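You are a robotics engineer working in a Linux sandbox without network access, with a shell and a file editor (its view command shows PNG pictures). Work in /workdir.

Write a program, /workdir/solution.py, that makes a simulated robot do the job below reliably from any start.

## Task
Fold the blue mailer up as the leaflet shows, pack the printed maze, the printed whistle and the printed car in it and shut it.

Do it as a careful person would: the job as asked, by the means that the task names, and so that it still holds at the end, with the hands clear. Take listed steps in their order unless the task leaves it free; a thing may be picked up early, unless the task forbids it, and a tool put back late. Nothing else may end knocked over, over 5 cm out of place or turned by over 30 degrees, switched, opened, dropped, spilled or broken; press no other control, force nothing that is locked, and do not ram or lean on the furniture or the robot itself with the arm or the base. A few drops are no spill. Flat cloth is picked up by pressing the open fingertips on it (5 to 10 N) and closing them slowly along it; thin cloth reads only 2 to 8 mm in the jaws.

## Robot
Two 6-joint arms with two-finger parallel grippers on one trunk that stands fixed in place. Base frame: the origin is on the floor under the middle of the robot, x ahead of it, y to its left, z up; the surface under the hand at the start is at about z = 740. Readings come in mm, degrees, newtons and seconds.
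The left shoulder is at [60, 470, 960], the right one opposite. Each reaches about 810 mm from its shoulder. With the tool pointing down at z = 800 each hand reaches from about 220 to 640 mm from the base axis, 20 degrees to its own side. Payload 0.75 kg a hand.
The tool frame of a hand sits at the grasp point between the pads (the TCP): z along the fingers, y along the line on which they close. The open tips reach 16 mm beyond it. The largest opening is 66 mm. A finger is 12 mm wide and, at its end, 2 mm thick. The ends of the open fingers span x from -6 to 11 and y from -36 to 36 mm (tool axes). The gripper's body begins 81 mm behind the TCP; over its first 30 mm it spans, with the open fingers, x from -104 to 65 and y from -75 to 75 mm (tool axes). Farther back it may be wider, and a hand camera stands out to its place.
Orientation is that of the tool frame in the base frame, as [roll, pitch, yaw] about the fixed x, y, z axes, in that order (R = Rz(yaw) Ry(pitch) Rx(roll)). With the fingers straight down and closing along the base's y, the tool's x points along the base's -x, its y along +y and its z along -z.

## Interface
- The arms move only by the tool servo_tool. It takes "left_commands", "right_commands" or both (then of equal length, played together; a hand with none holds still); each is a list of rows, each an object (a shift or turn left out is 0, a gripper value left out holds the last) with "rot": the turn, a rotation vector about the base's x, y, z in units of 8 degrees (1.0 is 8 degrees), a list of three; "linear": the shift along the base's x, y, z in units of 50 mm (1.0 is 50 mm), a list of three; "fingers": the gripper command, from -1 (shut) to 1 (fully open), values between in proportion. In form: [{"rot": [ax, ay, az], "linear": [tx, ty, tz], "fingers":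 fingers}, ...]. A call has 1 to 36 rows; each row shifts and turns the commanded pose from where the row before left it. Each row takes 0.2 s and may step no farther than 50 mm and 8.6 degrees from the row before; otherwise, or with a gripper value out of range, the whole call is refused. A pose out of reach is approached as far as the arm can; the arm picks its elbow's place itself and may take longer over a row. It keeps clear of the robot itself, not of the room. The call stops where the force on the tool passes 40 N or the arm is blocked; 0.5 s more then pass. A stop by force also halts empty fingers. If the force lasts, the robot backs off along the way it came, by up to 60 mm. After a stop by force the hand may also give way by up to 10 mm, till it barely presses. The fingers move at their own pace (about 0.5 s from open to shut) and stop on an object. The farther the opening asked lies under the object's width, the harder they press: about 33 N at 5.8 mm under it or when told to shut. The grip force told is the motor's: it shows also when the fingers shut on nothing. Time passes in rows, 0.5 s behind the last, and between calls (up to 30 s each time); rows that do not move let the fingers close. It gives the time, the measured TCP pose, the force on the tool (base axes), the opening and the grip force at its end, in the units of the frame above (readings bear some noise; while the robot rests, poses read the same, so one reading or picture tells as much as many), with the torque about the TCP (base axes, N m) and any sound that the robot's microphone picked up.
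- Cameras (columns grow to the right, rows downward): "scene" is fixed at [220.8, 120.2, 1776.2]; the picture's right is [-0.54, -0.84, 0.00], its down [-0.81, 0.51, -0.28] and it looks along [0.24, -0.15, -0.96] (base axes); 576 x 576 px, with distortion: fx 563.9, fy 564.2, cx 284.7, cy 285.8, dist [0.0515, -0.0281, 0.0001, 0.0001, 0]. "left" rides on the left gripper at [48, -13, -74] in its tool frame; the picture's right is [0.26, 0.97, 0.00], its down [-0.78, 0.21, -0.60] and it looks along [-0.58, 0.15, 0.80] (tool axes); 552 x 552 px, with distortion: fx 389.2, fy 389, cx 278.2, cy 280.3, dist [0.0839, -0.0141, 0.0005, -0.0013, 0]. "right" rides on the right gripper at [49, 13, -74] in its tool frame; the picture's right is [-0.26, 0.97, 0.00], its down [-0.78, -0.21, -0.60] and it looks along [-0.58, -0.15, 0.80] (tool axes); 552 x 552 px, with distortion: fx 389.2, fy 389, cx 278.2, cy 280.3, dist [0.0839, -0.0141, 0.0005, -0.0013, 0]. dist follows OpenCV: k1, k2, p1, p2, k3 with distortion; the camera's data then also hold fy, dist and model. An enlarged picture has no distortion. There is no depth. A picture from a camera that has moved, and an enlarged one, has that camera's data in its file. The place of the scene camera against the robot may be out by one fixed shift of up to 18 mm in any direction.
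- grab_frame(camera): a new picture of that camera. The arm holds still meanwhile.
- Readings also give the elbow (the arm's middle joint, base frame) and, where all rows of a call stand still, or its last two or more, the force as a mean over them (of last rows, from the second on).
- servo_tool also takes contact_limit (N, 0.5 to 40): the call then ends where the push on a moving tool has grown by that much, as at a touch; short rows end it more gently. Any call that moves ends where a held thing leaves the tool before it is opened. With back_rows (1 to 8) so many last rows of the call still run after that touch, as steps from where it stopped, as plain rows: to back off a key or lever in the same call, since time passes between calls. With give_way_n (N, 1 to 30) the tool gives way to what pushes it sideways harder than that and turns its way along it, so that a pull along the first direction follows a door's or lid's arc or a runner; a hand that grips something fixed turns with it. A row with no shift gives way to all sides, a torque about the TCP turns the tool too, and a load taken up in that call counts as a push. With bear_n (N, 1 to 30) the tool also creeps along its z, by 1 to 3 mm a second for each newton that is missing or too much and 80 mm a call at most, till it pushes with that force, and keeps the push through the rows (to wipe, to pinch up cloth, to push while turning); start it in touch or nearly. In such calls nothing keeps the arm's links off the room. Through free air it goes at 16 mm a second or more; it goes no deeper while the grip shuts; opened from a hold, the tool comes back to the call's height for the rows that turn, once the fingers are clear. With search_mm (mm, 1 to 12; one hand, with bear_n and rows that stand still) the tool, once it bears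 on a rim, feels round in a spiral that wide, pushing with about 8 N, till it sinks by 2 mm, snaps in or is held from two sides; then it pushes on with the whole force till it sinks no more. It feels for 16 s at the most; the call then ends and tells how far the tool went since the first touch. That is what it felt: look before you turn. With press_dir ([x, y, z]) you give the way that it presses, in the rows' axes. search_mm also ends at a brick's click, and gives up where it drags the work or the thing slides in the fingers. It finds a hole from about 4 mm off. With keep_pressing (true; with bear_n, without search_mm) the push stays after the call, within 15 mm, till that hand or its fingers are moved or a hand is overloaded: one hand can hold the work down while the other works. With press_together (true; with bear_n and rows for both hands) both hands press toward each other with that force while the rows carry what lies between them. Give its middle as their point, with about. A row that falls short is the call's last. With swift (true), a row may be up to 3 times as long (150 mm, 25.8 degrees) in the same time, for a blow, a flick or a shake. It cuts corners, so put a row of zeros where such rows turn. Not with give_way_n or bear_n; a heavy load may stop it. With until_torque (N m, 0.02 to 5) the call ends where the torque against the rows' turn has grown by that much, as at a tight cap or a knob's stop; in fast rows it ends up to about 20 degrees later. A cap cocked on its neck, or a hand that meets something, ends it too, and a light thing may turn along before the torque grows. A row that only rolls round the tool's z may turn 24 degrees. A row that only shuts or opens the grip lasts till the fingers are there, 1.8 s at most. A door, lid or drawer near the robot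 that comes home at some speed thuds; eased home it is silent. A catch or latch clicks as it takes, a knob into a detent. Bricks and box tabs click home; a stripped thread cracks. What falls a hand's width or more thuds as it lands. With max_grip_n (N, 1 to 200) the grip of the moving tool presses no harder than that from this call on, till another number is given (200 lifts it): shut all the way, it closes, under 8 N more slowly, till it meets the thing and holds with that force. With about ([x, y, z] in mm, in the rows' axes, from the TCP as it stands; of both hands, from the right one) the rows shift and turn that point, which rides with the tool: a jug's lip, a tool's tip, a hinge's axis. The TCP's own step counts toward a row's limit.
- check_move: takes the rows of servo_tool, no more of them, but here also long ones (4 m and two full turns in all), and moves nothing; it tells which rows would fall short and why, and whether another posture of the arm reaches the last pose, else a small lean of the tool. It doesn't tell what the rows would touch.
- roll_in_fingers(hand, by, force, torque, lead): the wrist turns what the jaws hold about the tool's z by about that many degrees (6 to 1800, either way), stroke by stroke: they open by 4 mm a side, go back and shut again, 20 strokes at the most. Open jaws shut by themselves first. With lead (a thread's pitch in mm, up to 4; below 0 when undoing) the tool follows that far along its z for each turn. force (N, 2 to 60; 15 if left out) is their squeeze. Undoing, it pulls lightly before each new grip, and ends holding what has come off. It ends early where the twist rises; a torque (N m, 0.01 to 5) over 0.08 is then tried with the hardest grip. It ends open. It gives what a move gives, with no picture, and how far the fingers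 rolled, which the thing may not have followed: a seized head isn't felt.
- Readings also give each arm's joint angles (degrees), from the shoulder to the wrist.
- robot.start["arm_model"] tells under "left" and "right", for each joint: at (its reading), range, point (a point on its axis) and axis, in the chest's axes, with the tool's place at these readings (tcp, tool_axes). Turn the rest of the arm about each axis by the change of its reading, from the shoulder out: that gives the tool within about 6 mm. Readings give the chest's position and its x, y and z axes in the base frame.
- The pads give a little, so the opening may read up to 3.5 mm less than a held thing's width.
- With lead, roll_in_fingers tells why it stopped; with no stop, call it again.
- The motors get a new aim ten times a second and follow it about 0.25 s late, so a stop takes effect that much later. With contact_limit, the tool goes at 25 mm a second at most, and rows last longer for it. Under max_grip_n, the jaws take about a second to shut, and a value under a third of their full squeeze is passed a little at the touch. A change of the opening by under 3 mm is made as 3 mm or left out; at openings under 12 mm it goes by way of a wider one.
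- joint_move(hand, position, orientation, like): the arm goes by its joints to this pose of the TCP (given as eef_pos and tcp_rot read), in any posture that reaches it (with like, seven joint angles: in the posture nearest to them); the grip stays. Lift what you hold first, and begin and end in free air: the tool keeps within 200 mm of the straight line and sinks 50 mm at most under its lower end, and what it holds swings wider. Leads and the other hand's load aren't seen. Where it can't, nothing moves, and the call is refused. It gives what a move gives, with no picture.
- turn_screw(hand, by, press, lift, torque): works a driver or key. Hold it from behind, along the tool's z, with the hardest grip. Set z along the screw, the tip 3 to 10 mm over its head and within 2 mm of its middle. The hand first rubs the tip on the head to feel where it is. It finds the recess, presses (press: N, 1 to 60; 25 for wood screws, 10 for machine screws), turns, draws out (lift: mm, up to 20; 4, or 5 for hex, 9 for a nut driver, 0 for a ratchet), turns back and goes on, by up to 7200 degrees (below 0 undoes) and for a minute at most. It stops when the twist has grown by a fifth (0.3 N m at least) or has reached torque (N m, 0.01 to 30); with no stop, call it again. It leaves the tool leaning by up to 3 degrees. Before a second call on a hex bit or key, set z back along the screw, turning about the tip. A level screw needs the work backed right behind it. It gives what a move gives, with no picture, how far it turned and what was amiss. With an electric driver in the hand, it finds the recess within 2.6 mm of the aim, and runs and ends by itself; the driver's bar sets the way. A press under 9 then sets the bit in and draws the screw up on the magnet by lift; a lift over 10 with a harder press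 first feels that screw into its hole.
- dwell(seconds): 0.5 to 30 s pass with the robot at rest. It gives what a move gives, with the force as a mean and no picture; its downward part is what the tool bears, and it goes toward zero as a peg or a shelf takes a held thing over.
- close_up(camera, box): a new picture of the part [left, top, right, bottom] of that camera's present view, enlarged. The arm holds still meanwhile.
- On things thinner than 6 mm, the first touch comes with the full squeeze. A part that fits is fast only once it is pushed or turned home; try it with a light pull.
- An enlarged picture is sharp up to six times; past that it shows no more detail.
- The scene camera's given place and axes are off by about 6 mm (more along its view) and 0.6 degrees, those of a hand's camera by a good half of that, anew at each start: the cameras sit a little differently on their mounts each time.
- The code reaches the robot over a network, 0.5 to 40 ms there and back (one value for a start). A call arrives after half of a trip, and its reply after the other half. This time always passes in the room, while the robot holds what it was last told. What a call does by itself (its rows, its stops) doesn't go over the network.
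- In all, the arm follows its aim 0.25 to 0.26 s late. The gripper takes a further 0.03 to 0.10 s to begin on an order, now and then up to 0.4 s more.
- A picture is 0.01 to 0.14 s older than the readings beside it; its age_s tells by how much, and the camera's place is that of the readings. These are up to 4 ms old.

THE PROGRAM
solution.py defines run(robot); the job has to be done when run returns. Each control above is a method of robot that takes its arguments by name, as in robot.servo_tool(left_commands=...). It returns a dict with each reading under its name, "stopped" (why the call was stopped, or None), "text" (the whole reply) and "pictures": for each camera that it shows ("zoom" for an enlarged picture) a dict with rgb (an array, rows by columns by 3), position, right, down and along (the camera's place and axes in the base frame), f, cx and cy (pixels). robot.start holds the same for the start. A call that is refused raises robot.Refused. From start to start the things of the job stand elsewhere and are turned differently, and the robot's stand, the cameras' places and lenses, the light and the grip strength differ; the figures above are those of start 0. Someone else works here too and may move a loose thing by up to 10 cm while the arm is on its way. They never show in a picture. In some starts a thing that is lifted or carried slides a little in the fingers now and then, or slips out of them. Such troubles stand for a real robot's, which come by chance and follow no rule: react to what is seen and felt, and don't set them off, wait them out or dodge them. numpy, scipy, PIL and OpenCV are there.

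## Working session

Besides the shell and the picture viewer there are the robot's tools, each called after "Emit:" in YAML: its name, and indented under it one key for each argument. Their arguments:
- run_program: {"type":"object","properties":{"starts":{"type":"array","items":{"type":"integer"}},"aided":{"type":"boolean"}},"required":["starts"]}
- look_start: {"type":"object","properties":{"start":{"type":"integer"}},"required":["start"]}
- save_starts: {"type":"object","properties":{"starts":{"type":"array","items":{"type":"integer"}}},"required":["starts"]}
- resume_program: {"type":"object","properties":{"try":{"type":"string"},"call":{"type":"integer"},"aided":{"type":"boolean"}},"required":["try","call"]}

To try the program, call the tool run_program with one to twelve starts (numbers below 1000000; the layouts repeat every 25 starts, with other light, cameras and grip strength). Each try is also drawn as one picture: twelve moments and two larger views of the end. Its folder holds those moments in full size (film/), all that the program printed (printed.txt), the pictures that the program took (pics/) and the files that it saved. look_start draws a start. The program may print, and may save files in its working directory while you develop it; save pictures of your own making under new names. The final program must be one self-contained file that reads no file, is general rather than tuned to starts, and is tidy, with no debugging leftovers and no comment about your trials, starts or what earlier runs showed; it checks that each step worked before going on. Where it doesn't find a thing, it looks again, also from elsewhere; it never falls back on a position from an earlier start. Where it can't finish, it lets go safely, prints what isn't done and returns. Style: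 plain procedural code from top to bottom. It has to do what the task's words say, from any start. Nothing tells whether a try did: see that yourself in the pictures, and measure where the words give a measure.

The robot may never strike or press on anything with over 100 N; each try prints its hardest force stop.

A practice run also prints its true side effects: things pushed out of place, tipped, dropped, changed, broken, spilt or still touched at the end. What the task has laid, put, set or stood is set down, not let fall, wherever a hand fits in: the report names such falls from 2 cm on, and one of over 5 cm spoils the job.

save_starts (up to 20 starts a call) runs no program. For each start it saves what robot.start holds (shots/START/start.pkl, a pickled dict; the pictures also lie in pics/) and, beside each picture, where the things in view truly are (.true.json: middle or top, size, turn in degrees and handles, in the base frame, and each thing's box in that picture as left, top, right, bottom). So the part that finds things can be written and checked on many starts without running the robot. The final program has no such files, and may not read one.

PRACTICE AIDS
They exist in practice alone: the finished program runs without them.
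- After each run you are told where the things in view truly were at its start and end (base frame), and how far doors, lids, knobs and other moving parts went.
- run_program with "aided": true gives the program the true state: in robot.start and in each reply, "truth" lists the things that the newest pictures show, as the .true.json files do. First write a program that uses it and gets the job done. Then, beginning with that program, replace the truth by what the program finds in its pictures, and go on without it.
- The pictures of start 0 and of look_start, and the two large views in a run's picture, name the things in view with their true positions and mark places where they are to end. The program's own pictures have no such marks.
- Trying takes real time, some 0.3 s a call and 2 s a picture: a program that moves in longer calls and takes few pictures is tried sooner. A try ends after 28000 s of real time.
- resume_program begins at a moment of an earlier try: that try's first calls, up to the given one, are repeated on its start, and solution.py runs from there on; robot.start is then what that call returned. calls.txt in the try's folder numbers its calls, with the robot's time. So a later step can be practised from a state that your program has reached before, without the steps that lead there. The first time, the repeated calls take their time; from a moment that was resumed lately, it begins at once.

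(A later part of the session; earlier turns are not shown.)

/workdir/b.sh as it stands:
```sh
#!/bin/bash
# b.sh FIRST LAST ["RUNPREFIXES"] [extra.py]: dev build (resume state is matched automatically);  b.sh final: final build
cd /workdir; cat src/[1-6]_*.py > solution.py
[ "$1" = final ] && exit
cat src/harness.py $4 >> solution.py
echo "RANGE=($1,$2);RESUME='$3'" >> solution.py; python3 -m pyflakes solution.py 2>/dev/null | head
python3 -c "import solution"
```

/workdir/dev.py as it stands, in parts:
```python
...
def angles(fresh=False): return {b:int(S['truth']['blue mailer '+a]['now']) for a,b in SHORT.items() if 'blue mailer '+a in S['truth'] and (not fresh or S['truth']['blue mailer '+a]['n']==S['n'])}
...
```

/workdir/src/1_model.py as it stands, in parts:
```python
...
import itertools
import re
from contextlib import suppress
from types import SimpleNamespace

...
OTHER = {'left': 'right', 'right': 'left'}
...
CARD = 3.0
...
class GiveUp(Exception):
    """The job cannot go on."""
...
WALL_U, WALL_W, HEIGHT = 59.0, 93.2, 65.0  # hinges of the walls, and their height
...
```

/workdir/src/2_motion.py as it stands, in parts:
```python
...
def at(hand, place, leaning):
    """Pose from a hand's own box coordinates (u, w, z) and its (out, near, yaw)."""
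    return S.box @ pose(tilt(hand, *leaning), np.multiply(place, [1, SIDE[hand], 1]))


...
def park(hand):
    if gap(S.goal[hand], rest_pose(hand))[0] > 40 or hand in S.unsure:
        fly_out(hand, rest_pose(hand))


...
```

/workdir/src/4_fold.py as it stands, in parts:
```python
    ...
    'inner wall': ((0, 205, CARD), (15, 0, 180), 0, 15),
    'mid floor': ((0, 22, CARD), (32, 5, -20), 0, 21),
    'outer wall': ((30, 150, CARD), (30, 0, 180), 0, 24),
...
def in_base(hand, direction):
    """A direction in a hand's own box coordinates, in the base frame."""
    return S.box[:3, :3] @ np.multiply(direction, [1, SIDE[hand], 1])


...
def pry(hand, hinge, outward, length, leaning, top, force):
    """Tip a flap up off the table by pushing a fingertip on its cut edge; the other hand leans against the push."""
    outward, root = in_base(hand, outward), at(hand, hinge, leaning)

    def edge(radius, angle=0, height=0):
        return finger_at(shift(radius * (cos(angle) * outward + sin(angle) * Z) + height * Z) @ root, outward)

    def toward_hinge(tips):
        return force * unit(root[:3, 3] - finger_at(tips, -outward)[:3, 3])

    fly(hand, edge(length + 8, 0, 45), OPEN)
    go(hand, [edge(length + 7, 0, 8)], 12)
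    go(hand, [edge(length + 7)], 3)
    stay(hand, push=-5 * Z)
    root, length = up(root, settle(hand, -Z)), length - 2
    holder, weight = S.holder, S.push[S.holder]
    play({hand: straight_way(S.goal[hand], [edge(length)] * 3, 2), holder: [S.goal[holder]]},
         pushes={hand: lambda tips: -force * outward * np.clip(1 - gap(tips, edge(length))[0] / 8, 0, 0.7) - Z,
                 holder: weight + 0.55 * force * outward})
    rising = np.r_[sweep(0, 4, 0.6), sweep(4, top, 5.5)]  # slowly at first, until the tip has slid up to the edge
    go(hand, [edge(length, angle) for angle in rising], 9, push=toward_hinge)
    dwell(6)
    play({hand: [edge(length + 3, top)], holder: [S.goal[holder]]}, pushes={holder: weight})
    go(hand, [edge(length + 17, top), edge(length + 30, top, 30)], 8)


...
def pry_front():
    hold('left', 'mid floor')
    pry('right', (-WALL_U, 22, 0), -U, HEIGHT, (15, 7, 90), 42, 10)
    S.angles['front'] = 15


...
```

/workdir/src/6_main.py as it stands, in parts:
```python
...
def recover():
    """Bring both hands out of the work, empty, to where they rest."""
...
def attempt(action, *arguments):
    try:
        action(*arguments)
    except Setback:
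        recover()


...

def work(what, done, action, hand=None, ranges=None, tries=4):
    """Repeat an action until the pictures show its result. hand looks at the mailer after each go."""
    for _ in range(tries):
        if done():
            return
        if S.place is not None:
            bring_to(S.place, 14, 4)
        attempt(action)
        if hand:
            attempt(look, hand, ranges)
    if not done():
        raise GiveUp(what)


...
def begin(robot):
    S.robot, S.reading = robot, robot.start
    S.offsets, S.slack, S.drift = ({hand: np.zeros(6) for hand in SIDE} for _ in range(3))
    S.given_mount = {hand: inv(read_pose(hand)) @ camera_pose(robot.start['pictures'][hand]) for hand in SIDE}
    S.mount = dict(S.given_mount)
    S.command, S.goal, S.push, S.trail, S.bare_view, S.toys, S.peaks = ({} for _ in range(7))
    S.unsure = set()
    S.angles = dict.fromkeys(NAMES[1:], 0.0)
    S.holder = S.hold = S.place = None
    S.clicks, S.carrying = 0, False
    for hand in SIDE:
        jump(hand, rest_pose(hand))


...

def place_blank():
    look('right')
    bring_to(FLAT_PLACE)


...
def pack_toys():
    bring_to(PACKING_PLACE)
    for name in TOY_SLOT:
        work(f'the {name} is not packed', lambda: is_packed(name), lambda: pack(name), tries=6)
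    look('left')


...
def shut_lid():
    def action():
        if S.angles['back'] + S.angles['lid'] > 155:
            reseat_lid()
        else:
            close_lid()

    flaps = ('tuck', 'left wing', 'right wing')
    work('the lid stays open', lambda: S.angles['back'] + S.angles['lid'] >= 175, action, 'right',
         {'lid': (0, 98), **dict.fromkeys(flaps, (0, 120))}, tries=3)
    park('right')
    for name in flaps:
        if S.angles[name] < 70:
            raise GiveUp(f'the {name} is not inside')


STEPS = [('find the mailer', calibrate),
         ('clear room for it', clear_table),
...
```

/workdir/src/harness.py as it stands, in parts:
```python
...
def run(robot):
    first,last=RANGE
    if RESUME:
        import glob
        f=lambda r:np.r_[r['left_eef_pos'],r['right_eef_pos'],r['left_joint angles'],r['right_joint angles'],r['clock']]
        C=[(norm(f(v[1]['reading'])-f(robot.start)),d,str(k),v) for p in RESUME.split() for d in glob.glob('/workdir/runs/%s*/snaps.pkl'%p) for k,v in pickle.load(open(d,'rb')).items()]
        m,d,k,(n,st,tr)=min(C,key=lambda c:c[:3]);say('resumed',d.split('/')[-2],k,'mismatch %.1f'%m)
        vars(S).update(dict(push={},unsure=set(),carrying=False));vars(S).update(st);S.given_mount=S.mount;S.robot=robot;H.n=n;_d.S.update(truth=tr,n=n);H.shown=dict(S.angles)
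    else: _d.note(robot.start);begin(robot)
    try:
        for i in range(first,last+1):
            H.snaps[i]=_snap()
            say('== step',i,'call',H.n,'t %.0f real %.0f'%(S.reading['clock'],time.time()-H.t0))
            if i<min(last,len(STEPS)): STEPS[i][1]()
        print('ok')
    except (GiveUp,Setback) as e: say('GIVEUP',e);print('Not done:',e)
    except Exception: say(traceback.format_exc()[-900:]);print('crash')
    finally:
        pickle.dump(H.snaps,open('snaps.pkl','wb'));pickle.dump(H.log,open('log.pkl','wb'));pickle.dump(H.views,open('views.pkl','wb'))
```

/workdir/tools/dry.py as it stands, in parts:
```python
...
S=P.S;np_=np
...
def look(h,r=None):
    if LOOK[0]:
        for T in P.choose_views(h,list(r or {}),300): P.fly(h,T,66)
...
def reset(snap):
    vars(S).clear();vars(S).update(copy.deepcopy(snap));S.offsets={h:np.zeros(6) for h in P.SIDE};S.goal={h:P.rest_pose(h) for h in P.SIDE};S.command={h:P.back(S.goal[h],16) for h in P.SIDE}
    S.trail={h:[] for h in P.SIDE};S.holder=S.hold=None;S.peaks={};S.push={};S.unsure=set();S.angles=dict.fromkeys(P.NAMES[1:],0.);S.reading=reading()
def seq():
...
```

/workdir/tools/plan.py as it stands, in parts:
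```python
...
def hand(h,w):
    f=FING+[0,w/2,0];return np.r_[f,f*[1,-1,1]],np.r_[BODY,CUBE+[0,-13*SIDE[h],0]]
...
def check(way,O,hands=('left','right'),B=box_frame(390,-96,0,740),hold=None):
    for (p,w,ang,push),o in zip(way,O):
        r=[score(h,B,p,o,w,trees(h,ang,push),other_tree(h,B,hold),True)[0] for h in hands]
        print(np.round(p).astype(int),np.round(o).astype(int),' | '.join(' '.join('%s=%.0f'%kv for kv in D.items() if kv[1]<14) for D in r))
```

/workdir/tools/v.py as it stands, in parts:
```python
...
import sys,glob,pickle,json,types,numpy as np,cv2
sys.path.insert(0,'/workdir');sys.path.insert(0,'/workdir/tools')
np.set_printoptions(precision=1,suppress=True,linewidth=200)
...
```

```bash
cd /workdir && python3 - <<'E'
import sys;sys.path.insert(0,'/workdir/tools');from sub import *
sub('4',"""    'mid floor': ((0, 22, CARD), (32, 5, -20), 0, 21),""","""    'mid floor': ((0, 22, CARD), (32, 5, -20), 0, 23),""")
sub('4','''    """Tip a flap up off the table by pushing a fingertip on its cut edge; the other hand leans against the push."""
    outward, root = in_base(hand, outward), at(hand, hinge, leaning)
''','''    """Tip a flap up off the table by pushing a fingertip on its cut edge; the other hand leans against the push.

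    Too light a push lets the tip slip and too hard a one shifts the mailer, so further goes try both ways.
    """
    force *= (1, 1.2, 0.8)[S.goes[hand, hinge] % 3]
    S.goes[hand, hinge] += 1
    outward, root = in_base(hand, outward), at(hand, hinge, leaning)
''')
sub('4',"""pry('right', (-WALL_U, 22, 0), -U, HEIGHT, (15, 7, 90), 42, 10)""","""pry('right', (-WALL_U, 22, 0), -U, HEIGHT, (15, 7, 90), 42, 8)""")
sub('4',"""holder: weight + 0.55 * force * outward})""","""holder: weight + 0.6 * force * outward})""")
sub('1',"import re\n","import re\nfrom collections import Counter\n")
sub('6',"""    S.unsure = set()
""","""    S.unsure, S.goes = set(), Counter()
""")
sub('6','''def work(what,''','''def check(hand, ranges=None):
    """See the mailer anew; if that fails, once more with both hands clear, and then with the other hand."""
    for looking in (hand, hand, OTHER[hand]):
        try:
            return look(looking, ranges)
        except Setback:
            recover()
    raise GiveUp('the mailer is not to be seen')


def work(what,''')
sub('6',"            attempt(look, hand, ranges)\n","            check(hand, ranges)\n")
sub('6',"""def place_blank():
    look('right')""","""def place_blank():
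    check('right')""")
sub('6',"""tries=6)
    look('left')""","""tries=6)
    check('left')""")
cut('6',"    flaps = ('tuck', 'left wing'","STEPS = [","""    work('the lid stays open', lambda: S.angles['back'] + S.angles['lid'] >= 175, action, 'right',
         {'lid': (0, 98), 'tuck': (0, 120)}, tries=3)
    park('right')
    if S.angles['tuck'] < 60:
        raise GiveUp('the tuck flap is not inside')


""")
E
sed -i 's/vars(S).update(dict(push={},unsure=set(),carrying=False))/vars(S).update(dict(push={},unsure=set(),carrying=False,goes=Counter()))/' src/harness.py
sed -i 's/S.peaks={};S.push={}/S.peaks={};S.goes=P.Counter();S.push={}/' tools/dry.py
./b.sh 0 13; sed -n '/^def shut_lid/,/^def run/p' src/6_main.py; python3 tools/dry.py 077,12 "[(0,0,0),(12,0,3),(-12,0,-3),(0,12,-3),(0,-12,3)]" close_lid pry_front; cat src/5_toys.py
```

```text
def shut_lid():
    def action():
        if S.angles['back'] + S.angles['lid'] > 155:
            reseat_lid()
        else:
            close_lid()

    work('the lid stays open', lambda: S.angles['back'] + S.angles['lid'] >= 175, action, 'right',
         {'lid': (0, 98), 'tuck': (0, 120)}, tries=3)
    park('right')
    if S.angles['tuck'] < 60:
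        raise GiveUp('the tuck flap is not inside')


STEPS = [('find the mailer', calibrate),
         ('clear room for it', clear_table),
         ('lay it straight', place_blank),
         ('start the back wall', start_back_wall),
         ('raise the back wall', raise_back_wall),
         ('raise the front wall', raise_front_wall),
         ('fold the right ears in', lambda: fold_ears('right')),
         ('fold the left ears in', lambda: fold_ears('left')),
         ('roll the left side in', lambda: fold_side('left')),
         ('roll the right side in', lambda: fold_side('right')),
         ('pack the toys', pack_toys),
         ('fold the flaps of the lid', fold_lid_flaps),
         ('shut the lid', shut_lid)]


def run(robot):
# ---------------------------------------------------------------- the toys

TOY_WIDTH = {'car': 26, 'whistle': 26, 'maze': 44}  # between the jaws
TOY_SLOT = {'car': (12, -52), 'whistle': (12, 52), 'maze': (12, 0)}  # (u, v) in the box, in the order of packing
WAITING_SPOTS = [(455, 350), (535, 350), (375, 350), (530, 270)]  # on the table, clear of the folding
SURVEY_SPOTS = [(490, 220), (370, 270), (560, 120), (470, 340), (300, 150), (420, 60), (300, -100), (520, -60)]
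PACKING_LEAN = 20


def toy_masks(view):
    """The pixels of each toy, by its colour against that of the wood."""
    red, green, blue = np.moveaxis(np.log(view.rgb + 6), 2, 0)
    wood = (view.tone < 0.1) & (view.rgb[..., 0] > 90)
    greenness, blueness = (channel - red - np.median(np.r_[(channel - red)[wood], [usual] * 500])
                           for channel, usual in ((green, -0.25), (blue, -0.7)))
    lit = view.rgb.max(2) > 30
    return {'car': lit & (greenness < -0.35), 'whistle': lit & (greenness > 0.42) & (green > blue + 0.2),
            'maze': lit & (greenness - blueness > 0.18) & (abs(greenness) < 0.22)}


def toys_in(view):
    """Each toy in view: the point to grip it by, the bearing of its length, and its footprint."""
    grid = np.moveaxis(np.mgrid[150:720, -400:460, 0:1][..., 0], 0, -1) + (TABLE + 11) * Z
    pixels = project(view, grid).astype(np.float32)
    pixels[(grid - view.camera[:3, 3]) @ view.camera[:3, 2] < 40] = -9
    toys = {}
    for name, mask in toy_masks(view).items():
        plan = cv2.remap(mask.astype(np.uint8), pixels[..., 0], pixels[..., 1], cv2.INTER_NEAREST)
        plan = cv2.morphologyEx(cv2.morphologyEx(plan, cv2.MORPH_CLOSE, np.ones((5, 5))), cv2.MORPH_OPEN, np.ones((4, 4)))
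        outlines = [outline for outline in cv2.findContours(plan, cv2.RETR_EXTERNAL, cv2.CHAIN_APPROX_NONE)[0]
                    if 300 < cv2.contourArea(outline) < 4500]
        if not outlines:
            continue
        outline = max(outlines, key=cv2.contourArea)
        points = grid[outline[:, 0, 1], outline[:, 0, 0], :2].astype(np.float32)
        middle, size, heading = cv2.minAreaRect(points)
        heading += 90 * (size[1] > size[0])
        if name == 'whistle':
            depth = cv2.distanceTransform(cv2.drawContours(0 * plan, [outline], 0, 1, -1), cv2.DIST_L2, 5)
            middle = grid[depth > depth.max() - 1.5].mean(0)[:2]
            heading = bearing(points[norm(points - middle, axis=1) > 24].sum(0)
                              - middle * (norm(points - middle, axis=1) > 24).sum())
        toys[name] = SimpleNamespace(place=np.array(middle), heading=heading, outline=points[::3], size=sorted(size))
    return toys


def look_down(spot, distance):
    """Note the toys that the left hand's camera sees from above a spot."""
    tree = obstacles('left')
    for higher in (0, 60, 120, 180):
        for out, near, yaw in ((0, 24, -10), (10, 24, 0), (0, 24, -35), (25, 10, 60), (10, 0, 180)):
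            tips = view_pose('left', np.r_[spot, TABLE], (out, near, yaw), distance + higher)
            if reachable('left', tips, 5) and clearance('left', tips, OPEN, tree) > 20:
                fly('left', tips, OPEN)
                seen = toys_in(hand_view('left'))
                S.toys.update(seen)
                return seen
    return {}


def find_toy(name):
    """See a toy from right above: where it was last seen, or else wherever a search finds it."""
    for spot in ([S.toys[name].place] if name in S.toys else []) + SURVEY_SPOTS:
        distance = 240 if name in S.toys else 400
        for _ in range(4):
            toy = look_down(spot, distance).get(name)
            if toy is None:
                S.toys.pop(name, None)
                break
            if distance < 300 and norm(toy.place - spot) < 20:
                return toy
            spot, distance = toy.place, 240
    raise GiveUp(f'the {name} was not found')


def toy_grip(place, heading, lean, floor=0):
    """The left hand on a toy, jaws across the heading, leaning back along it."""
    rotation = turn(heading * Z) @ tilt('left', 0, lean, 0)
    return back(pose(rotation, np.r_[place, TABLE + floor + 10]), -5 / cos(lean))


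def grips(name, toy, leans, askew):
    """The ways to take a toy, as (heading, lean), that the arm reaches with room to spare; the roomiest first."""
    tree, found = obstacles('left'), []
    others = [other.outline for key, other in S.toys.items() if key != name]
    neighbours = cKDTree(np.concatenate(others + [np.zeros((1, 2))]))
    for heading in [toy.heading + a + b for a in range(0, 360, 90 if name == 'maze' else 180) for b in askew]:
        for lean in leans:
            tips = toy_grip(toy.place, heading, lean)
            fingers = apply(tips, np.outer([-1, 1], (TOY_WIDTH[name] / 2 + 11) * V))[:, :2]
            room = min(neighbours.query(fingers)[0].min() + 2, 16, clearance('left', tips, None, tree, toy.place[0]))
            if room > 6 and all(reachable('left', up(tips, height), 4) for height in (0, 50)):
                found.append((abs(lean) / 20 + abs(inverse('left', tips)[5] + 100) / 100 - room, heading, lean))
    return [(heading, lean) for _, heading, lean in sorted(found)]


def take(name, tips):
    """Grip a toy and lift it just over the others."""
    fly('left', up(tips, 50), TOY_WIDTH[name] + 16, tips[0, 3])
    go('left', [up(tips, 12)], 12)
    go('left', [tips], 4)
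    stay('left', jaws=0)
    stay('left')
    S.carrying, S.trail['left'] = True, [tips]
    go('left', [up(tips, 32)], 8)
    check_grip(name)


def check_grip(name):
    if opening('left') < 10:
        raise Setback(f'the {name} is not in the fingers')


def set_down(name, tips, approach):
    """Lower a toy till it rests, open the fingers and leave along the approach."""
    check_grip(name)
    S.carrying, S.toys[name].place = False, tips[:2, 3]
    way_out('left', approach)
    go('left', [blend(tips, approach, 10 / gap(tips, approach)[0])], 10)
    go('left', [up(tips, -1.5)], 3)
    stay('left', 3, jaws=min(max(opening('left'), TOY_WIDTH[name]) + 11, OPEN))
    go('left', [approach], 12)


def put_back():
    """Return a toy that is still in the fingers to where it was taken from."""
    if S.carrying:
        S.carrying = False
        if opening('left') > 10:
            retreat('left')
        way_out('left', back(S.goal['left'], 50))


def is_waiting(name):
    """Whether a toy lies clear of the folding, in a way that it can be packed from."""
    toy = S.toys[name]
    return toy.place[1] > (250 if toy.place[0] > 470 else 315) and bool(grips(name, toy, [PACKING_LEAN], [0]))


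def set_aside(name):
    """Move a toy to a free waiting spot, turned for packing."""
    toy = find_toy(name)
    if is_waiting(name):
        return
    spots = [spot for spot in WAITING_SPOTS
             if all(norm(other.place - spot) > 68 for key, other in S.toys.items() if key != name)]
    for heading, lean in grips(name, toy, (0, 20, -20, -35, -45), (0, 25, -25, 50, -50) if name == 'whistle' else [0]):
        start = toy_grip(toy.place, heading, lean)
        turns = (25 - toy.heading + np.arange(-720, 721, 90 if name == 'maze' else 180))
        for spot, twist in ((spot, twist) for spot in spots for twist in sorted(turns, key=abs)[:2]):
            end = toy_grip(spot, heading + twist, lean)
            way = [toy_grip(toy.place + share * (spot - toy.place), heading + share * twist, lean)
                   for share in np.linspace(0, 1, 16)]
            if is_free([up(tips, 32) for tips in way] + [end], toy.place[0]):
                take(name, start)
                go('left', [up(tips, 32) for tips in way[1:]], 20)
                set_down(name, end, up(end, 55))
                find_toy(name)
                return
    raise Setback(f'no way to move the {name}')


def is_free(way, far=0):
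    """Whether the left hand can follow a way without its wrist winding up or its body meeting anything."""
    tree, rolls = obstacles('left'), [inverse('left', tips)[5] for tips in way]
    return abs(np.diff(rolls)).max() < 90 and all(clearance('left', tips, None, tree, far) > 6 for tips in way)


def is_packed(name):
    if name not in S.toys:
        return False
    outline = apply(inv(S.box), np.c_[S.toys[name].outline, np.full(len(S.toys[name].outline), TABLE)])
    return bool((abs(outline[:, :2]).max(0) < (60, 86)).all())


def pack(name):
    """Carry a toy low over the table to the tray, lift it over the left wall and set it on the floor."""
    let_go()
    park('right')
    toy = find_toy(name)
    if is_packed(name):
        return
    if not is_waiting(name):
        set_aside(name)
        return
    heading, lean = grips(name, toy, [PACKING_LEAN], [0])[0]
    u, v = TOY_SLOT[name]
    u -= 8 * cos(heading - toy.heading) * (name == 'whistle')
    ahead = bearing(S.box[:2, 0])
    slot = toy_grip(apply(S.box, [u, v, 0])[:2], ahead, lean, CARD + abs(v) / 15)
    slot[:3, :3] = turn(in_base('left', v * 0.27 * U)) @ slot[:3, :3]  # lean away from the near side wall
    over = up(toy_grip(apply(S.box, [0, 0.6 * v, 0])[:2], ahead, lean), HEIGHT + 26)
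    beside = toy_grip(apply(S.box, [-10, 165, 0])[:2], ahead, lean)
    entry = back(slot, 65)
    take(name, toy_grip(toy.place, heading, lean))
    play({'left': joint_way('left', S.goal['left'], [up(toy_grip((410, 290), ahead + 10, lean), 34)])})
    go('left', [up(beside, 32)], 25)
    check_grip(name)
    go('left', [up(beside, HEIGHT + 26), over, entry], 25)
    set_down(name, slot, entry)
    go('left', [up(entry, 45)], 12)
    find_toy(name)
```

Emit:
run_program:
  starts: [25,26,27,29,31,32,33,34,35,37,38,40]
  aided: true

```text
start 25: the program ran to its end; ended at 1489 s after 610 calls; force stops 0; side effects: none; picture: runs/086_start25/film.png
truly, at the start (base frame, mm): blue mailer middle [324.0, -118.0, 741.0], turned -102.0 degrees; printed maze middle [542.0, 276.0, 748.0], turned 166.0 degrees; blue mailer inside top [328.0, -119.0, 743.0], turned -102.0 degrees; printed whistle middle [515.0, 180.0, 748.0], turned -104.0 degrees; printed car middle [430.0, 184.0, 749.0], turned -164.0 degrees; transfer tape middle [285.0, 230.0, 750.0], turned -99.0 degrees; blue mailer left inner wall middle [365.0, 75.0, 741.0], turned to 0.0 degrees (shut 90.0, open 0.0); blue mailer left wall top middle [358.0, 40.0, 741.0], turned to 0.0 degrees (shut 90.0, open 0.0); blue mailer left outer wall middle [350.0, 5.0, 741.0], turned to -0.0 degrees (shut 90.0, open 0.0); blue mailer back wall middle [413.0, -137.0, 741.0], turned to -0.0 degrees (shut 90.0, open 0.0); blue mailer front wall middle [235.0, -99.0, 741.0], turned to 0.0 degrees (shut 90.0, open 0.0); blue mailer left front ear middle [260.0, 15.0, 741.0], turned to -0.0 degrees (shut 90.0, open 0.0); blue mailer right outer wall middle [297.0, -241.0, 741.0], turned to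 -0.0 degrees (shut 90.0, open 0.0); blue mailer right back ear middle [387.0, -251.0, 741.0], turned to 0.0 degrees (shut 90.0, open 0.0); blue mailer left back ear middle [436.0, -23.0, 741.0], turned to 0.0 degrees (shut 90.0, open 0.0); blue mailer right front ear middle [211.0, -213.0, 741.0], turned to -0.0 degrees (shut 90.0, open 0.0)
truly, at the end (base frame, mm): blue mailer middle [387.0, -9.0, 741.0], turned -90.0 degrees; printed maze middle [403.0, -10.0, 751.0], turned -180.0 degrees; blue mailer inside top [391.0, -9.0, 743.0], turned -90.0 degrees; printed whistle middle [395.0, 51.0, 751.0], turned 163.0 degrees; printed car middle [403.0, -61.0, 752.0], turned 180.0 degrees; transfer tape middle [285.0, 230.0, 750.0], turned -99.0 degrees; blue mailer right wall top middle [386.0, -100.0, 807.0], turned to 81.7 degrees (shut 90.0, open 0.0); blue mailer right outer wall middle [386.0, -103.0, 774.0], turned to 89.6 degrees (shut 90.0, open 0.0); blue mailer right inner wall middle [386.0, -96.0, 775.0], turned to 97.6 degrees (shut 90.0, open 0.0); blue mailer right lid wing middle [387.0, -88.0, 780.0], turned to 96.9 degrees (shut 90.0, open 0.0); blue mailer left wall top middle [387.0, 81.0, 806.0], turned to 90.6 degrees (shut 90.0, open 0.0); blue mailer left outer wall middle [387.0, 84.0, 774.0], turned to 89.6 degrees (shut 90.0, open 0.0); blue mailer left front ear middle [354.0, 81.0, 773.0], turned to 89.5 degrees (shut 90.0, open 0.0); blue mailer left inner wall middle [387.0, 77.0, 774.0], turned to 88.8 degrees (shut 90.0, open 0.0); blue mailer left lid wing middle [388.0, 70.0, 780.0], turned to 95.5 degrees (shut 90.0, open 0.0); blue mailer lid middle [387.0, -9.0, 804.0], turned to 91.1 degrees (shut 90.0, open 0.0)
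truly, parts that move: blue mailer left inner wall turns from 90 (shut) to 0 (open) degrees: 0 at the start, 0 to 109.8 on the way, 88.8 at the end; blue mailer left wall top turns from 90 (shut) to 0 (open) degrees: 0 at the start, -0.3 to 99.4 on the way, 90.6 at the end; blue mailer left outer wall turns from 90 (shut) to 0 (open) degrees: -0 at the start, -0.2 to 90.4 on the way, 89.6 at the end; blue mailer back wall turns from 90 (shut) to 0 (open) degrees: -0 at the start, -0.1 to 139.8 on the way, 91.1 at the end; blue mailer front wall turns from 90 (shut) to 0 (open) degrees: 0 at the start, 0 to 149.1 on the way, 89.2 at the end; blue mailer left front ear turns from 90 (shut) to 0 (open) degrees: -0 at the start, -31.1 to 151 on the way, 89.5 at the end; blue mailer right outer wall turns from 90 (shut) to 0 (open) degrees: -0 at the start, -0.1 to 90.4 on the way, 89.6 at the end; blue mailer right back ear turns from 90 (shut) to 0 (open) degrees: 0 at the start, -24 to 151.1 on the way, 89.5 at the end
ok

start 26: the program ran to its end; ended at 1574 s after 666 calls; force stops 0; side effects: none; picture: runs/086_start26/film.png
truly, at the start (base frame, mm): blue mailer middle [338.0, -37.0, 741.0], turned -126.0 degrees; printed maze middle [400.0, 268.0, 748.0], turned 179.0 degrees; blue mailer inside top [342.0, -39.0, 743.0], turned -126.0 degrees; printed whistle middle [596.0, 57.0, 748.0], turned -87.0 degrees; printed car middle [578.0, 177.0, 749.0], turned -169.0 degrees; transfer tape middle [285.0, 230.0, 750.0], turned -99.0 degrees; blue mailer back wall middle [413.0, -90.0, 741.0], turned to -0.0 degrees (shut 90.0, open 0.0); blue mailer right outer wall middle [265.0, -139.0, 741.0], turned to -0.0 degrees (shut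 90.0, open 0.0); blue mailer right back ear middle [344.0, -184.0, 741.0], turned to 0.0 degrees (shut 90.0, open 0.0); blue mailer front wall middle [264.0, 16.0, 741.0], turned to 0.0 degrees (shut 90.0, open 0.0); blue mailer left inner wall middle [453.0, 124.0, 741.0], turned to 0.0 degrees (shut 90.0, open 0.0); blue mailer right wall top middle [244.0, -168.0, 741.0], turned to 0.0 degrees (shut 90.0, open 0.0); blue mailer left front ear middle [332.0, 110.0, 741.0], turned to -0.0 degrees (shut 90.0, open 0.0); blue mailer right front ear middle [197.0, -79.0, 741.0], turned to -0.0 degrees (shut 90.0, open 0.0); blue mailer lid middle [486.0, -142.0, 741.0], turned to -0.0 degrees (shut 90.0, open 0.0); blue mailer left wall top middle [432.0, 95.0, 741.0], turned to 0.0 degrees (shut 90.0, open 0.0)
truly, at the end (base frame, mm): blue mailer middle [392.0, -13.0, 741.0], turned -90.0 degrees; printed maze middle [406.0, -12.0, 751.0], turned 180.0 degrees; blue mailer inside top [396.0, -13.0, 743.0], turned -90.0 degrees; printed whistle middle [403.0, 45.0, 751.0], turned 161.0 degrees; printed car middle [406.0, -63.0, 752.0], turned -179.0 degrees; transfer tape middle [285.0, 230.0, 750.0], turned -99.0 degrees; blue mailer right wall top middle [392.0, -103.0, 807.0], turned to 81.3 degrees (shut 90.0, open 0.0); blue mailer right outer wall middle [392.0, -106.0, 774.0], turned to 89.6 degrees (shut 90.0, open 0.0); blue mailer right inner wall middle [392.0, -99.0, 776.0], turned to 98.0 degrees (shut 90.0, open 0.0); blue mailer right lid wing middle [393.0, -91.0, 780.0], turned to 98.2 degrees (shut 90.0, open 0.0); blue mailer left wall top middle [393.0, 77.0, 807.0], turned to 90.4 degrees (shut 90.0, open 0.0); blue mailer left outer wall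 middle [393.0, 81.0, 774.0], turned to 89.6 degrees (shut 90.0, open 0.0); blue mailer left inner wall middle [393.0, 74.0, 774.0], turned to 89.0 degrees (shut 90.0, open 0.0); blue mailer left lid wing middle [393.0, 67.0, 780.0], turned to 95.4 degrees (shut 90.0, open 0.0); blue mailer lid middle [393.0, -13.0, 804.0], turned to 91.1 degrees (shut 90.0, open 0.0); blue mailer front wall middle [333.0, -13.0, 774.0], turned to 89.2 degrees (shut 90.0, open 0.0)
truly, parts that move: blue mailer back wall turns from 90 (shut) to 0 (open) degrees: -0 at the start, -0.1 to 139.4 on the way, 91.1 at the end; blue mailer right outer wall turns from 90 (shut) to 0 (open) degrees: -0 at the start, -0.1 to 90.4 on the way, 89.6 at the end; blue mailer right back ear turns from 90 (shut) to 0 (open) degrees: 0 at the start, -22.9 to 156.2 on the way, 89.5 at the end; blue mailer front wall turns from 90 (shut) to 0 (open) degrees: 0 at the start, 0 to 148.7 on the way, 89.2 at the end; blue mailer left inner wall turns from 90 (shut) to 0 (open) degrees: 0 at the start, 0 to 109.3 on the way, 89 at the end; blue mailer right wall top turns from 90 (shut) to 0 (open) degrees: 0 at the start, 0 to 99.3 on the way, 81.3 at the end; blue mailer left front ear turns from 90 (shut) to 0 (open) degrees: -0 at the start, -29 to 153.6 on the way, 89.7 at the end; blue mailer right front ear turns from 90 (shut) to 0 (open) degrees: -0 at the start, -29 to 151.1 on the way, 89.5 at the end
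ok

start 27: the program ran to its end; ended at 1514 s after 621 calls; force stops 0; side effects: none; picture: runs/086_start27/film.png
truly, at the start (base frame, mm): blue mailer middle [330.0, -95.0, 741.0], turned -97.0 degrees; printed maze middle [400.0, 212.0, 748.0], turned 160.0 degrees; blue mailer inside top [334.0, -95.0, 743.0], turned -97.0 degrees; printed whistle middle [474.0, 158.0, 748.0], turned -100.0 degrees; printed car middle [537.0, 217.0, 749.0], turned -147.0 degrees; transfer tape middle [285.0, 230.0, 750.0], turned -99.0 degrees; blue mailer left inner wall middle [353.0, 101.0, 741.0], turned to 0.0 degrees (shut 90.0, open 0.0); blue mailer left wall top middle [349.0, 66.0, 741.0], turned to 0.0 degrees (shut 90.0, open 0.0); blue mailer back wall middle [421.0, -105.0, 741.0], turned to -0.0 degrees (shut 90.0, open 0.0); blue mailer left outer wall middle [345.0, 31.0, 741.0], turned to -0.0 degrees (shut 90.0, open 0.0); blue mailer right outer wall middle [316.0, -220.0, 741.0], turned to -0.0 degrees (shut 90.0, open 0.0); blue mailer front wall middle [240.0, -84.0, 741.0], turned to 0.0 degrees (shut 90.0, open 0.0); blue mailer right back ear middle [407.0, -220.0, 741.0], turned to 0.0 degrees (shut 90.0, open 0.0); blue mailer right front ear middle [228.0, -200.0, 741.0], turned to -0.0 degrees (shut 90.0, open 0.0); blue mailer right wall top middle [312.0, -255.0, 741.0], turned to 0.0 degrees (shut 90.0, open 0.0); blue mailer left back ear middle [433.0, 11.0, 741.0], turned to 0.0 degrees (shut 90.0, open 0.0)
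truly, at the end (base frame, mm): blue mailer middle [395.0, -15.0, 741.0], turned -90.0 degrees; printed maze middle [408.0, -14.0, 751.0], turned 91.0 degrees; blue mailer inside top [399.0, -15.0, 743.0], turned -90.0 degrees; printed whistle middle [404.0, 44.0, 751.0], turned 163.0 degrees; printed car middle [408.0, -66.0, 752.0], turned -178.0 degrees; transfer tape middle [285.0, 230.0, 750.0], turned -99.0 degrees; blue mailer right wall top middle [395.0, -105.0, 807.0], turned to 80.6 degrees (shut 90.0, open 0.0); blue mailer right outer wall middle [395.0, -108.0, 774.0], turned to 89.6 degrees (shut 90.0, open 0.0); blue mailer right inner wall middle [395.0, -101.0, 776.0], turned to 98.7 degrees (shut 90.0, open 0.0); blue mailer right lid wing middle [395.0, -95.0, 780.0], turned to 95.1 degrees (shut 90.0, open 0.0); blue mailer left wall top middle [395.0, 76.0, 806.0], turned to 91.8 degrees (shut 90.0, open 0.0); blue mailer left outer wall middle [395.0, 79.0, 774.0], turned to 89.6 degrees (shut 90.0, open 0.0); blue mailer left front ear middle [361.0, 75.0, 773.0], turned to 89.5 degrees (shut 90.0, open 0.0); blue mailer left inner wall middle [395.0, 72.0, 774.0], turned to 87.6 degrees (shut 90.0, open 0.0); blue mailer left lid wing middle [395.0, 65.0, 780.0], turned to 95.4 degrees (shut 90.0, open 0.0); blue mailer lid middle [395.0, -15.0, 804.0], turned to 91.1 degrees (shut 90.0, open 0.0)
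truly, parts that move: blue mailer left inner wall turns from 90 (shut) to 0 (open) degrees: 0 at the start, 0 to 109.7 on the way, 87.6 at the end; blue mailer left wall top turns from 90 (shut) to 0 (open) degrees: 0 at the start, -0.3 to 99.4 on the way, 91.8 at the end; blue mailer back wall turns from 90 (shut) to 0 (open) degrees: -0 at the start, -0.1 to 139.6 on the way, 91.1 at the end; blue mailer left outer wall turns from 90 (shut) to 0 (open) degrees: -0 at the start, -0.2 to 90.4 on the way, 89.6 at the end; blue mailer right outer wall turns from 90 (shut) to 0 (open) degrees: -0 at the start, -0.1 to 90.4 on the way, 89.6 at the end; blue mailer front wall turns from 90 (shut) to 0 (open) degrees: 0 at the start, 0 to 148.5 on the way, 89.2 at the end; blue mailer right back ear turns from 90 (shut) to 0 (open) degrees: 0 at the start, -24.2 to 149.7 on the way, 89.5 at the end; blue mailer right front ear turns from 90 (shut) to 0 (open) degrees: -0 at the start, -28.3 to 153.7 on the way, 89.5 at the end
ok

start 29: the program ran to its end; ended at 1593 s after 665 calls; force stops 0; side effects: none; picture: runs/086_start29/film.png
truly, at the start (base frame, mm): blue mailer middle [308.0, -42.0, 741.0], turned -128.0 degrees; printed maze middle [358.0, 247.0, 748.0], turned 174.0 degrees; blue mailer inside top [311.0, -44.0, 743.0], turned -128.0 degrees; printed whistle middle [574.0, 185.0, 748.0], turned -88.0 degrees; printed car middle [487.0, 267.0, 749.0], turned 172.0 degrees; blue mailer back wall middle [380.0, -98.0, 741.0], turned to -0.0 degrees (shut 90.0, open 0.0); blue mailer left outer wall middle [386.0, 57.0, 741.0], turned to -0.0 degrees (shut 90.0, open 0.0); blue mailer left back ear middle [451.0, -6.0,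 741.0], turned to 0.0 degrees (shut 90.0, open 0.0); transfer tape middle [285.0, 330.0, 750.0], turned -99.0 degrees; blue mailer front wall middle [237.0, 15.0, 741.0], turned to 0.0 degrees (shut 90.0, open 0.0); blue mailer left wall top middle [408.0, 85.0, 741.0], turned to 0.0 degrees (shut 90.0, open 0.0); blue mailer left front ear middle [309.0, 105.0, 741.0], turned to -0.0 degrees (shut 90.0, open 0.0); blue mailer left inner wall middle [430.0, 113.0, 741.0], turned to 0.0 degrees (shut 90.0, open 0.0); blue mailer right outer wall middle [230.0, -141.0, 741.0], turned to -0.0 degrees (shut 90.0, open 0.0); blue mailer lid middle [451.0, -154.0, 741.0], turned to -0.0 degrees (shut 90.0, open 0.0); blue mailer right back ear middle [307.0, -189.0, 741.0], turned to 0.0 degrees (shut 90.0, open 0.0)
truly, at the end (base frame, mm): blue mailer middle [392.0, -19.0, 741.0], turned -92.0 degrees; printed maze middle [411.0, -18.0, 751.0], turned 178.0 degrees; blue mailer inside top [396.0, -20.0, 743.0], turned -92.0 degrees; printed whistle middle [414.0, 31.0, 751.0], turned -20.0 degrees; printed car middle [405.0, -70.0, 752.0], turned 179.0 degrees; transfer tape middle [285.0, 330.0, 750.0], turned -99.0 degrees; blue mailer right wall top middle [388.0, -110.0, 807.0], turned to 80.9 degrees (shut 90.0, open 0.0); blue mailer right outer wall middle [388.0, -113.0, 774.0], turned to 89.6 degrees (shut 90.0, open 0.0); blue mailer right inner wall middle [389.0, -106.0, 776.0], turned to 98.4 degrees (shut 90.0, open 0.0); blue mailer right lid wing middle [390.0, -98.0, 780.0], turned to 98.4 degrees (shut 90.0, open 0.0); blue mailer left wall top middle [395.0, 71.0, 807.0], turned to 90.1 degrees (shut 90.0, open 0.0); blue mailer left outer wall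 middle [395.0, 74.0, 774.0], turned to 89.6 degrees (shut 90.0, open 0.0); blue mailer left front ear middle [362.0, 72.0, 773.0], turned to 89.6 degrees (shut 90.0, open 0.0); blue mailer left inner wall middle [395.0, 67.0, 775.0], turned to 89.3 degrees (shut 90.0, open 0.0); blue mailer left lid wing middle [396.0, 60.0, 780.0], turned to 95.6 degrees (shut 90.0, open 0.0); blue mailer lid middle [392.0, -19.0, 804.0], turned to 91.2 degrees (shut 90.0, open 0.0)
truly, parts that move: blue mailer back wall turns from 90 (shut) to 0 (open) degrees: -0 at the start, -0.1 to 139.6 on the way, 91.1 at the end; blue mailer left outer wall turns from 90 (shut) to 0 (open) degrees: -0 at the start, -0.2 to 90.4 on the way, 89.6 at the end; blue mailer left back ear turns from 90 (shut) to 0 (open) degrees: 0 at the start, -23.5 to 150.3 on the way, 89.5 at the end; blue mailer front wall turns from 90 (shut) to 0 (open) degrees: 0 at the start, 0 to 148.8 on the way, 89.3 at the end; blue mailer left wall top turns from 90 (shut) to 0 (open) degrees: 0 at the start, -0.4 to 99.4 on the way, 90.1 at the end; blue mailer left front ear turns from 90 (shut) to 0 (open) degrees: -0 at the start, -29.4 to 152.4 on the way, 89.6 at the end; blue mailer left inner wall turns from 90 (shut) to 0 (open) degrees: 0 at the start, 0 to 109.6 on the way, 89.3 at the end; blue mailer right outer wall turns from 90 (shut) to 0 (open) degrees: -0 at the start, -0.1 to 90.4 on the way, 89.6 at the end
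ok

start 31: the program ran to its end; ended at 1516 s after 629 calls; force stops 0; side effects: none; picture: runs/086_start31/film.png
truly, at the start (base frame, mm): blue mailer middle [362.0, -75.0, 741.0], turned -75.0 degrees; printed maze middle [507.0, 213.0, 748.0], turned 158.0 degrees; blue mailer inside top [366.0, -74.0, 743.0], turned -75.0 degrees; printed whistle middle [639.0, 206.0, 748.0], turned -71.0 degrees; printed car middle [526.0, 291.0, 749.0], turned 162.0 degrees; blue mailer front wall middle [274.0, -99.0, 741.0], turned to 0.0 degrees (shut 90.0, open 0.0); blue mailer right outer wall middle [396.0, -197.0, 741.0], turned to -0.0 degrees (shut 90.0, open 0.0); transfer tape middle [285.0, 330.0, 750.0], turned -99.0 degrees; blue mailer right front ear middle [306.0, -211.0, 741.0], turned to -0.0 degrees (shut 90.0, open 0.0); blue mailer back wall middle [450.0, -51.0, 741.0], turned to -0.0 degrees (shut 90.0, open 0.0); blue mailer left front ear middle [244.0, 13.0, 741.0], turned to -0.0 degrees (shut 90.0, open 0.0); blue mailer left outer wall middle [328.0, 46.0, 741.0], turned to -0.0 degrees (shut 90.0, open 0.0); blue mailer right wall top middle [405.0, -231.0, 741.0], turned to 0.0 degrees (shut 90.0, open 0.0); blue mailer right back ear middle [480.0, -163.0, 741.0], turned to 0.0 degrees (shut 90.0, open 0.0); blue mailer left back ear middle [418.0, 61.0, 741.0], turned to 0.0 degrees (shut 90.0, open 0.0); blue mailer left wall top middle [319.0, 81.0, 741.0], turned to 0.0 degrees (shut 90.0, open 0.0)
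truly, at the end (base frame, mm): blue mailer middle [390.0, -16.0, 741.0], turned -92.0 degrees; printed maze middle [405.0, -13.0, 751.0], turned 89.0 degrees; blue mailer inside top [394.0, -16.0, 743.0], turned -92.0 degrees; printed whistle middle [410.0, 35.0, 751.0], turned -20.0 degrees; printed car middle [403.0, -67.0, 752.0], turned 178.0 degrees; transfer tape middle [285.0, 330.0, 750.0], turned -99.0 degrees; blue mailer right wall top middle [387.0, -106.0, 807.0], turned to 80.9 degrees (shut 90.0, open 0.0); blue mailer right outer wall middle [387.0, -109.0, 774.0], turned to 89.6 degrees (shut 90.0, open 0.0); blue mailer right inner wall middle [387.0, -102.0, 776.0], turned to 98.4 degrees (shut 90.0, open 0.0); blue mailer right lid wing middle [388.0, -97.0, 780.0], turned to 92.7 degrees (shut 90.0, open 0.0); blue mailer left wall top middle [394.0, 74.0, 806.0], turned to 94.8 degrees (shut 90.0, open 0.0); blue mailer left outer wall middle [394.0, 78.0, 774.0], turned to 89.6 degrees (shut 90.0, open 0.0); blue mailer left front ear middle [361.0, 76.0, 773.0], turned to 89.5 degrees (shut 90.0, open 0.0); blue mailer left inner wall middle [394.0, 71.0, 774.0], turned to 85.4 degrees (shut 90.0, open 0.0); blue mailer left lid wing middle [394.0, 64.0, 780.0], turned to 95.2 degrees (shut 90.0, open 0.0); blue mailer lid middle [391.0, -16.0, 804.0], turned to 91.2 degrees (shut 90.0, open 0.0)
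truly, parts that move: blue mailer front wall turns from 90 (shut) to 0 (open) degrees: 0 at the start, 0 to 149.2 on the way, 89.3 at the end; blue mailer right outer wall turns from 90 (shut) to 0 (open) degrees: -0 at the start, -0.1 to 90.4 on the way, 89.6 at the end; blue mailer right front ear turns from 90 (shut) to 0 (open) degrees: -0 at the start, -31.2 to 154.9 on the way, 89.5 at the end; blue mailer back wall turns from 90 (shut) to 0 (open) degrees: -0 at the start, -0.1 to 140.1 on the way, 91.1 at the end; blue mailer left front ear turns from 90 (shut) to 0 (open) degrees: -0 at the start, -31.2 to 151.4 on the way, 89.5 at the end; blue mailer left outer wall turns from 90 (shut) to 0 (open) degrees: -0 at the start, -0.2 to 90.4 on the way, 89.6 at the end; blue mailer right wall top turns from 90 (shut) to 0 (open) degrees: 0 at the start, 0 to 99.6 on the way, 80.9 at the end; blue mailer right back ear turns from 90 (shut) to 0 (open) degrees: 0 at the start, -25.8 to 145.3 on the way, 89.5 at the end
ok

start 32: the program ran to its end; ended at 1564 s after 651 calls; force stops 0; side effects: none; picture: runs/086_start32/film.png
truly, at the start (base frame, mm): blue mailer middle [344.0, -62.0, 741.0], turned -112.0 degrees; printed maze middle [308.0, 250.0, 748.0], turned -179.0 degrees; blue mailer inside top [348.0, -63.0, 743.0], turned -112.0 degrees; printed whistle middle [528.0, 73.0, 748.0], turned -91.0 degrees; printed car middle [467.0, 213.0, 749.0], turned -170.0 degrees; blue mailer left inner wall middle [420.0, 120.0, 741.0], turned to 0.0 degrees (shut 90.0, open 0.0); transfer tape middle [285.0, 330.0, 750.0], turned -99.0 degrees; blue mailer left wall top middle [406.0, 88.0, 741.0], turned to 0.0 degrees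 (shut 90.0, open 0.0); blue mailer left front ear middle [305.0, 80.0, 741.0], turned to -0.0 degrees (shut 90.0, open 0.0); blue mailer left outer wall middle [392.0, 55.0, 741.0], turned to -0.0 degrees (shut 90.0, open 0.0); blue mailer front wall middle [260.0, -27.0, 741.0], turned to 0.0 degrees (shut 90.0, open 0.0); blue mailer right front ear middle [216.0, -135.0, 741.0], turned to -0.0 degrees (shut 90.0, open 0.0); blue mailer right outer wall middle [296.0, -178.0, 741.0], turned to -0.0 degrees (shut 90.0, open 0.0); blue mailer left back ear middle [472.0, 11.0, 741.0], turned to 0.0 degrees (shut 90.0, open 0.0); blue mailer back wall middle [429.0, -97.0, 741.0], turned to -0.0 degrees (shut 90.0, open 0.0); blue mailer right wall top middle [282.0, -211.0, 741.0], turned to 0.0 degrees (shut 90.0, open 0.0)
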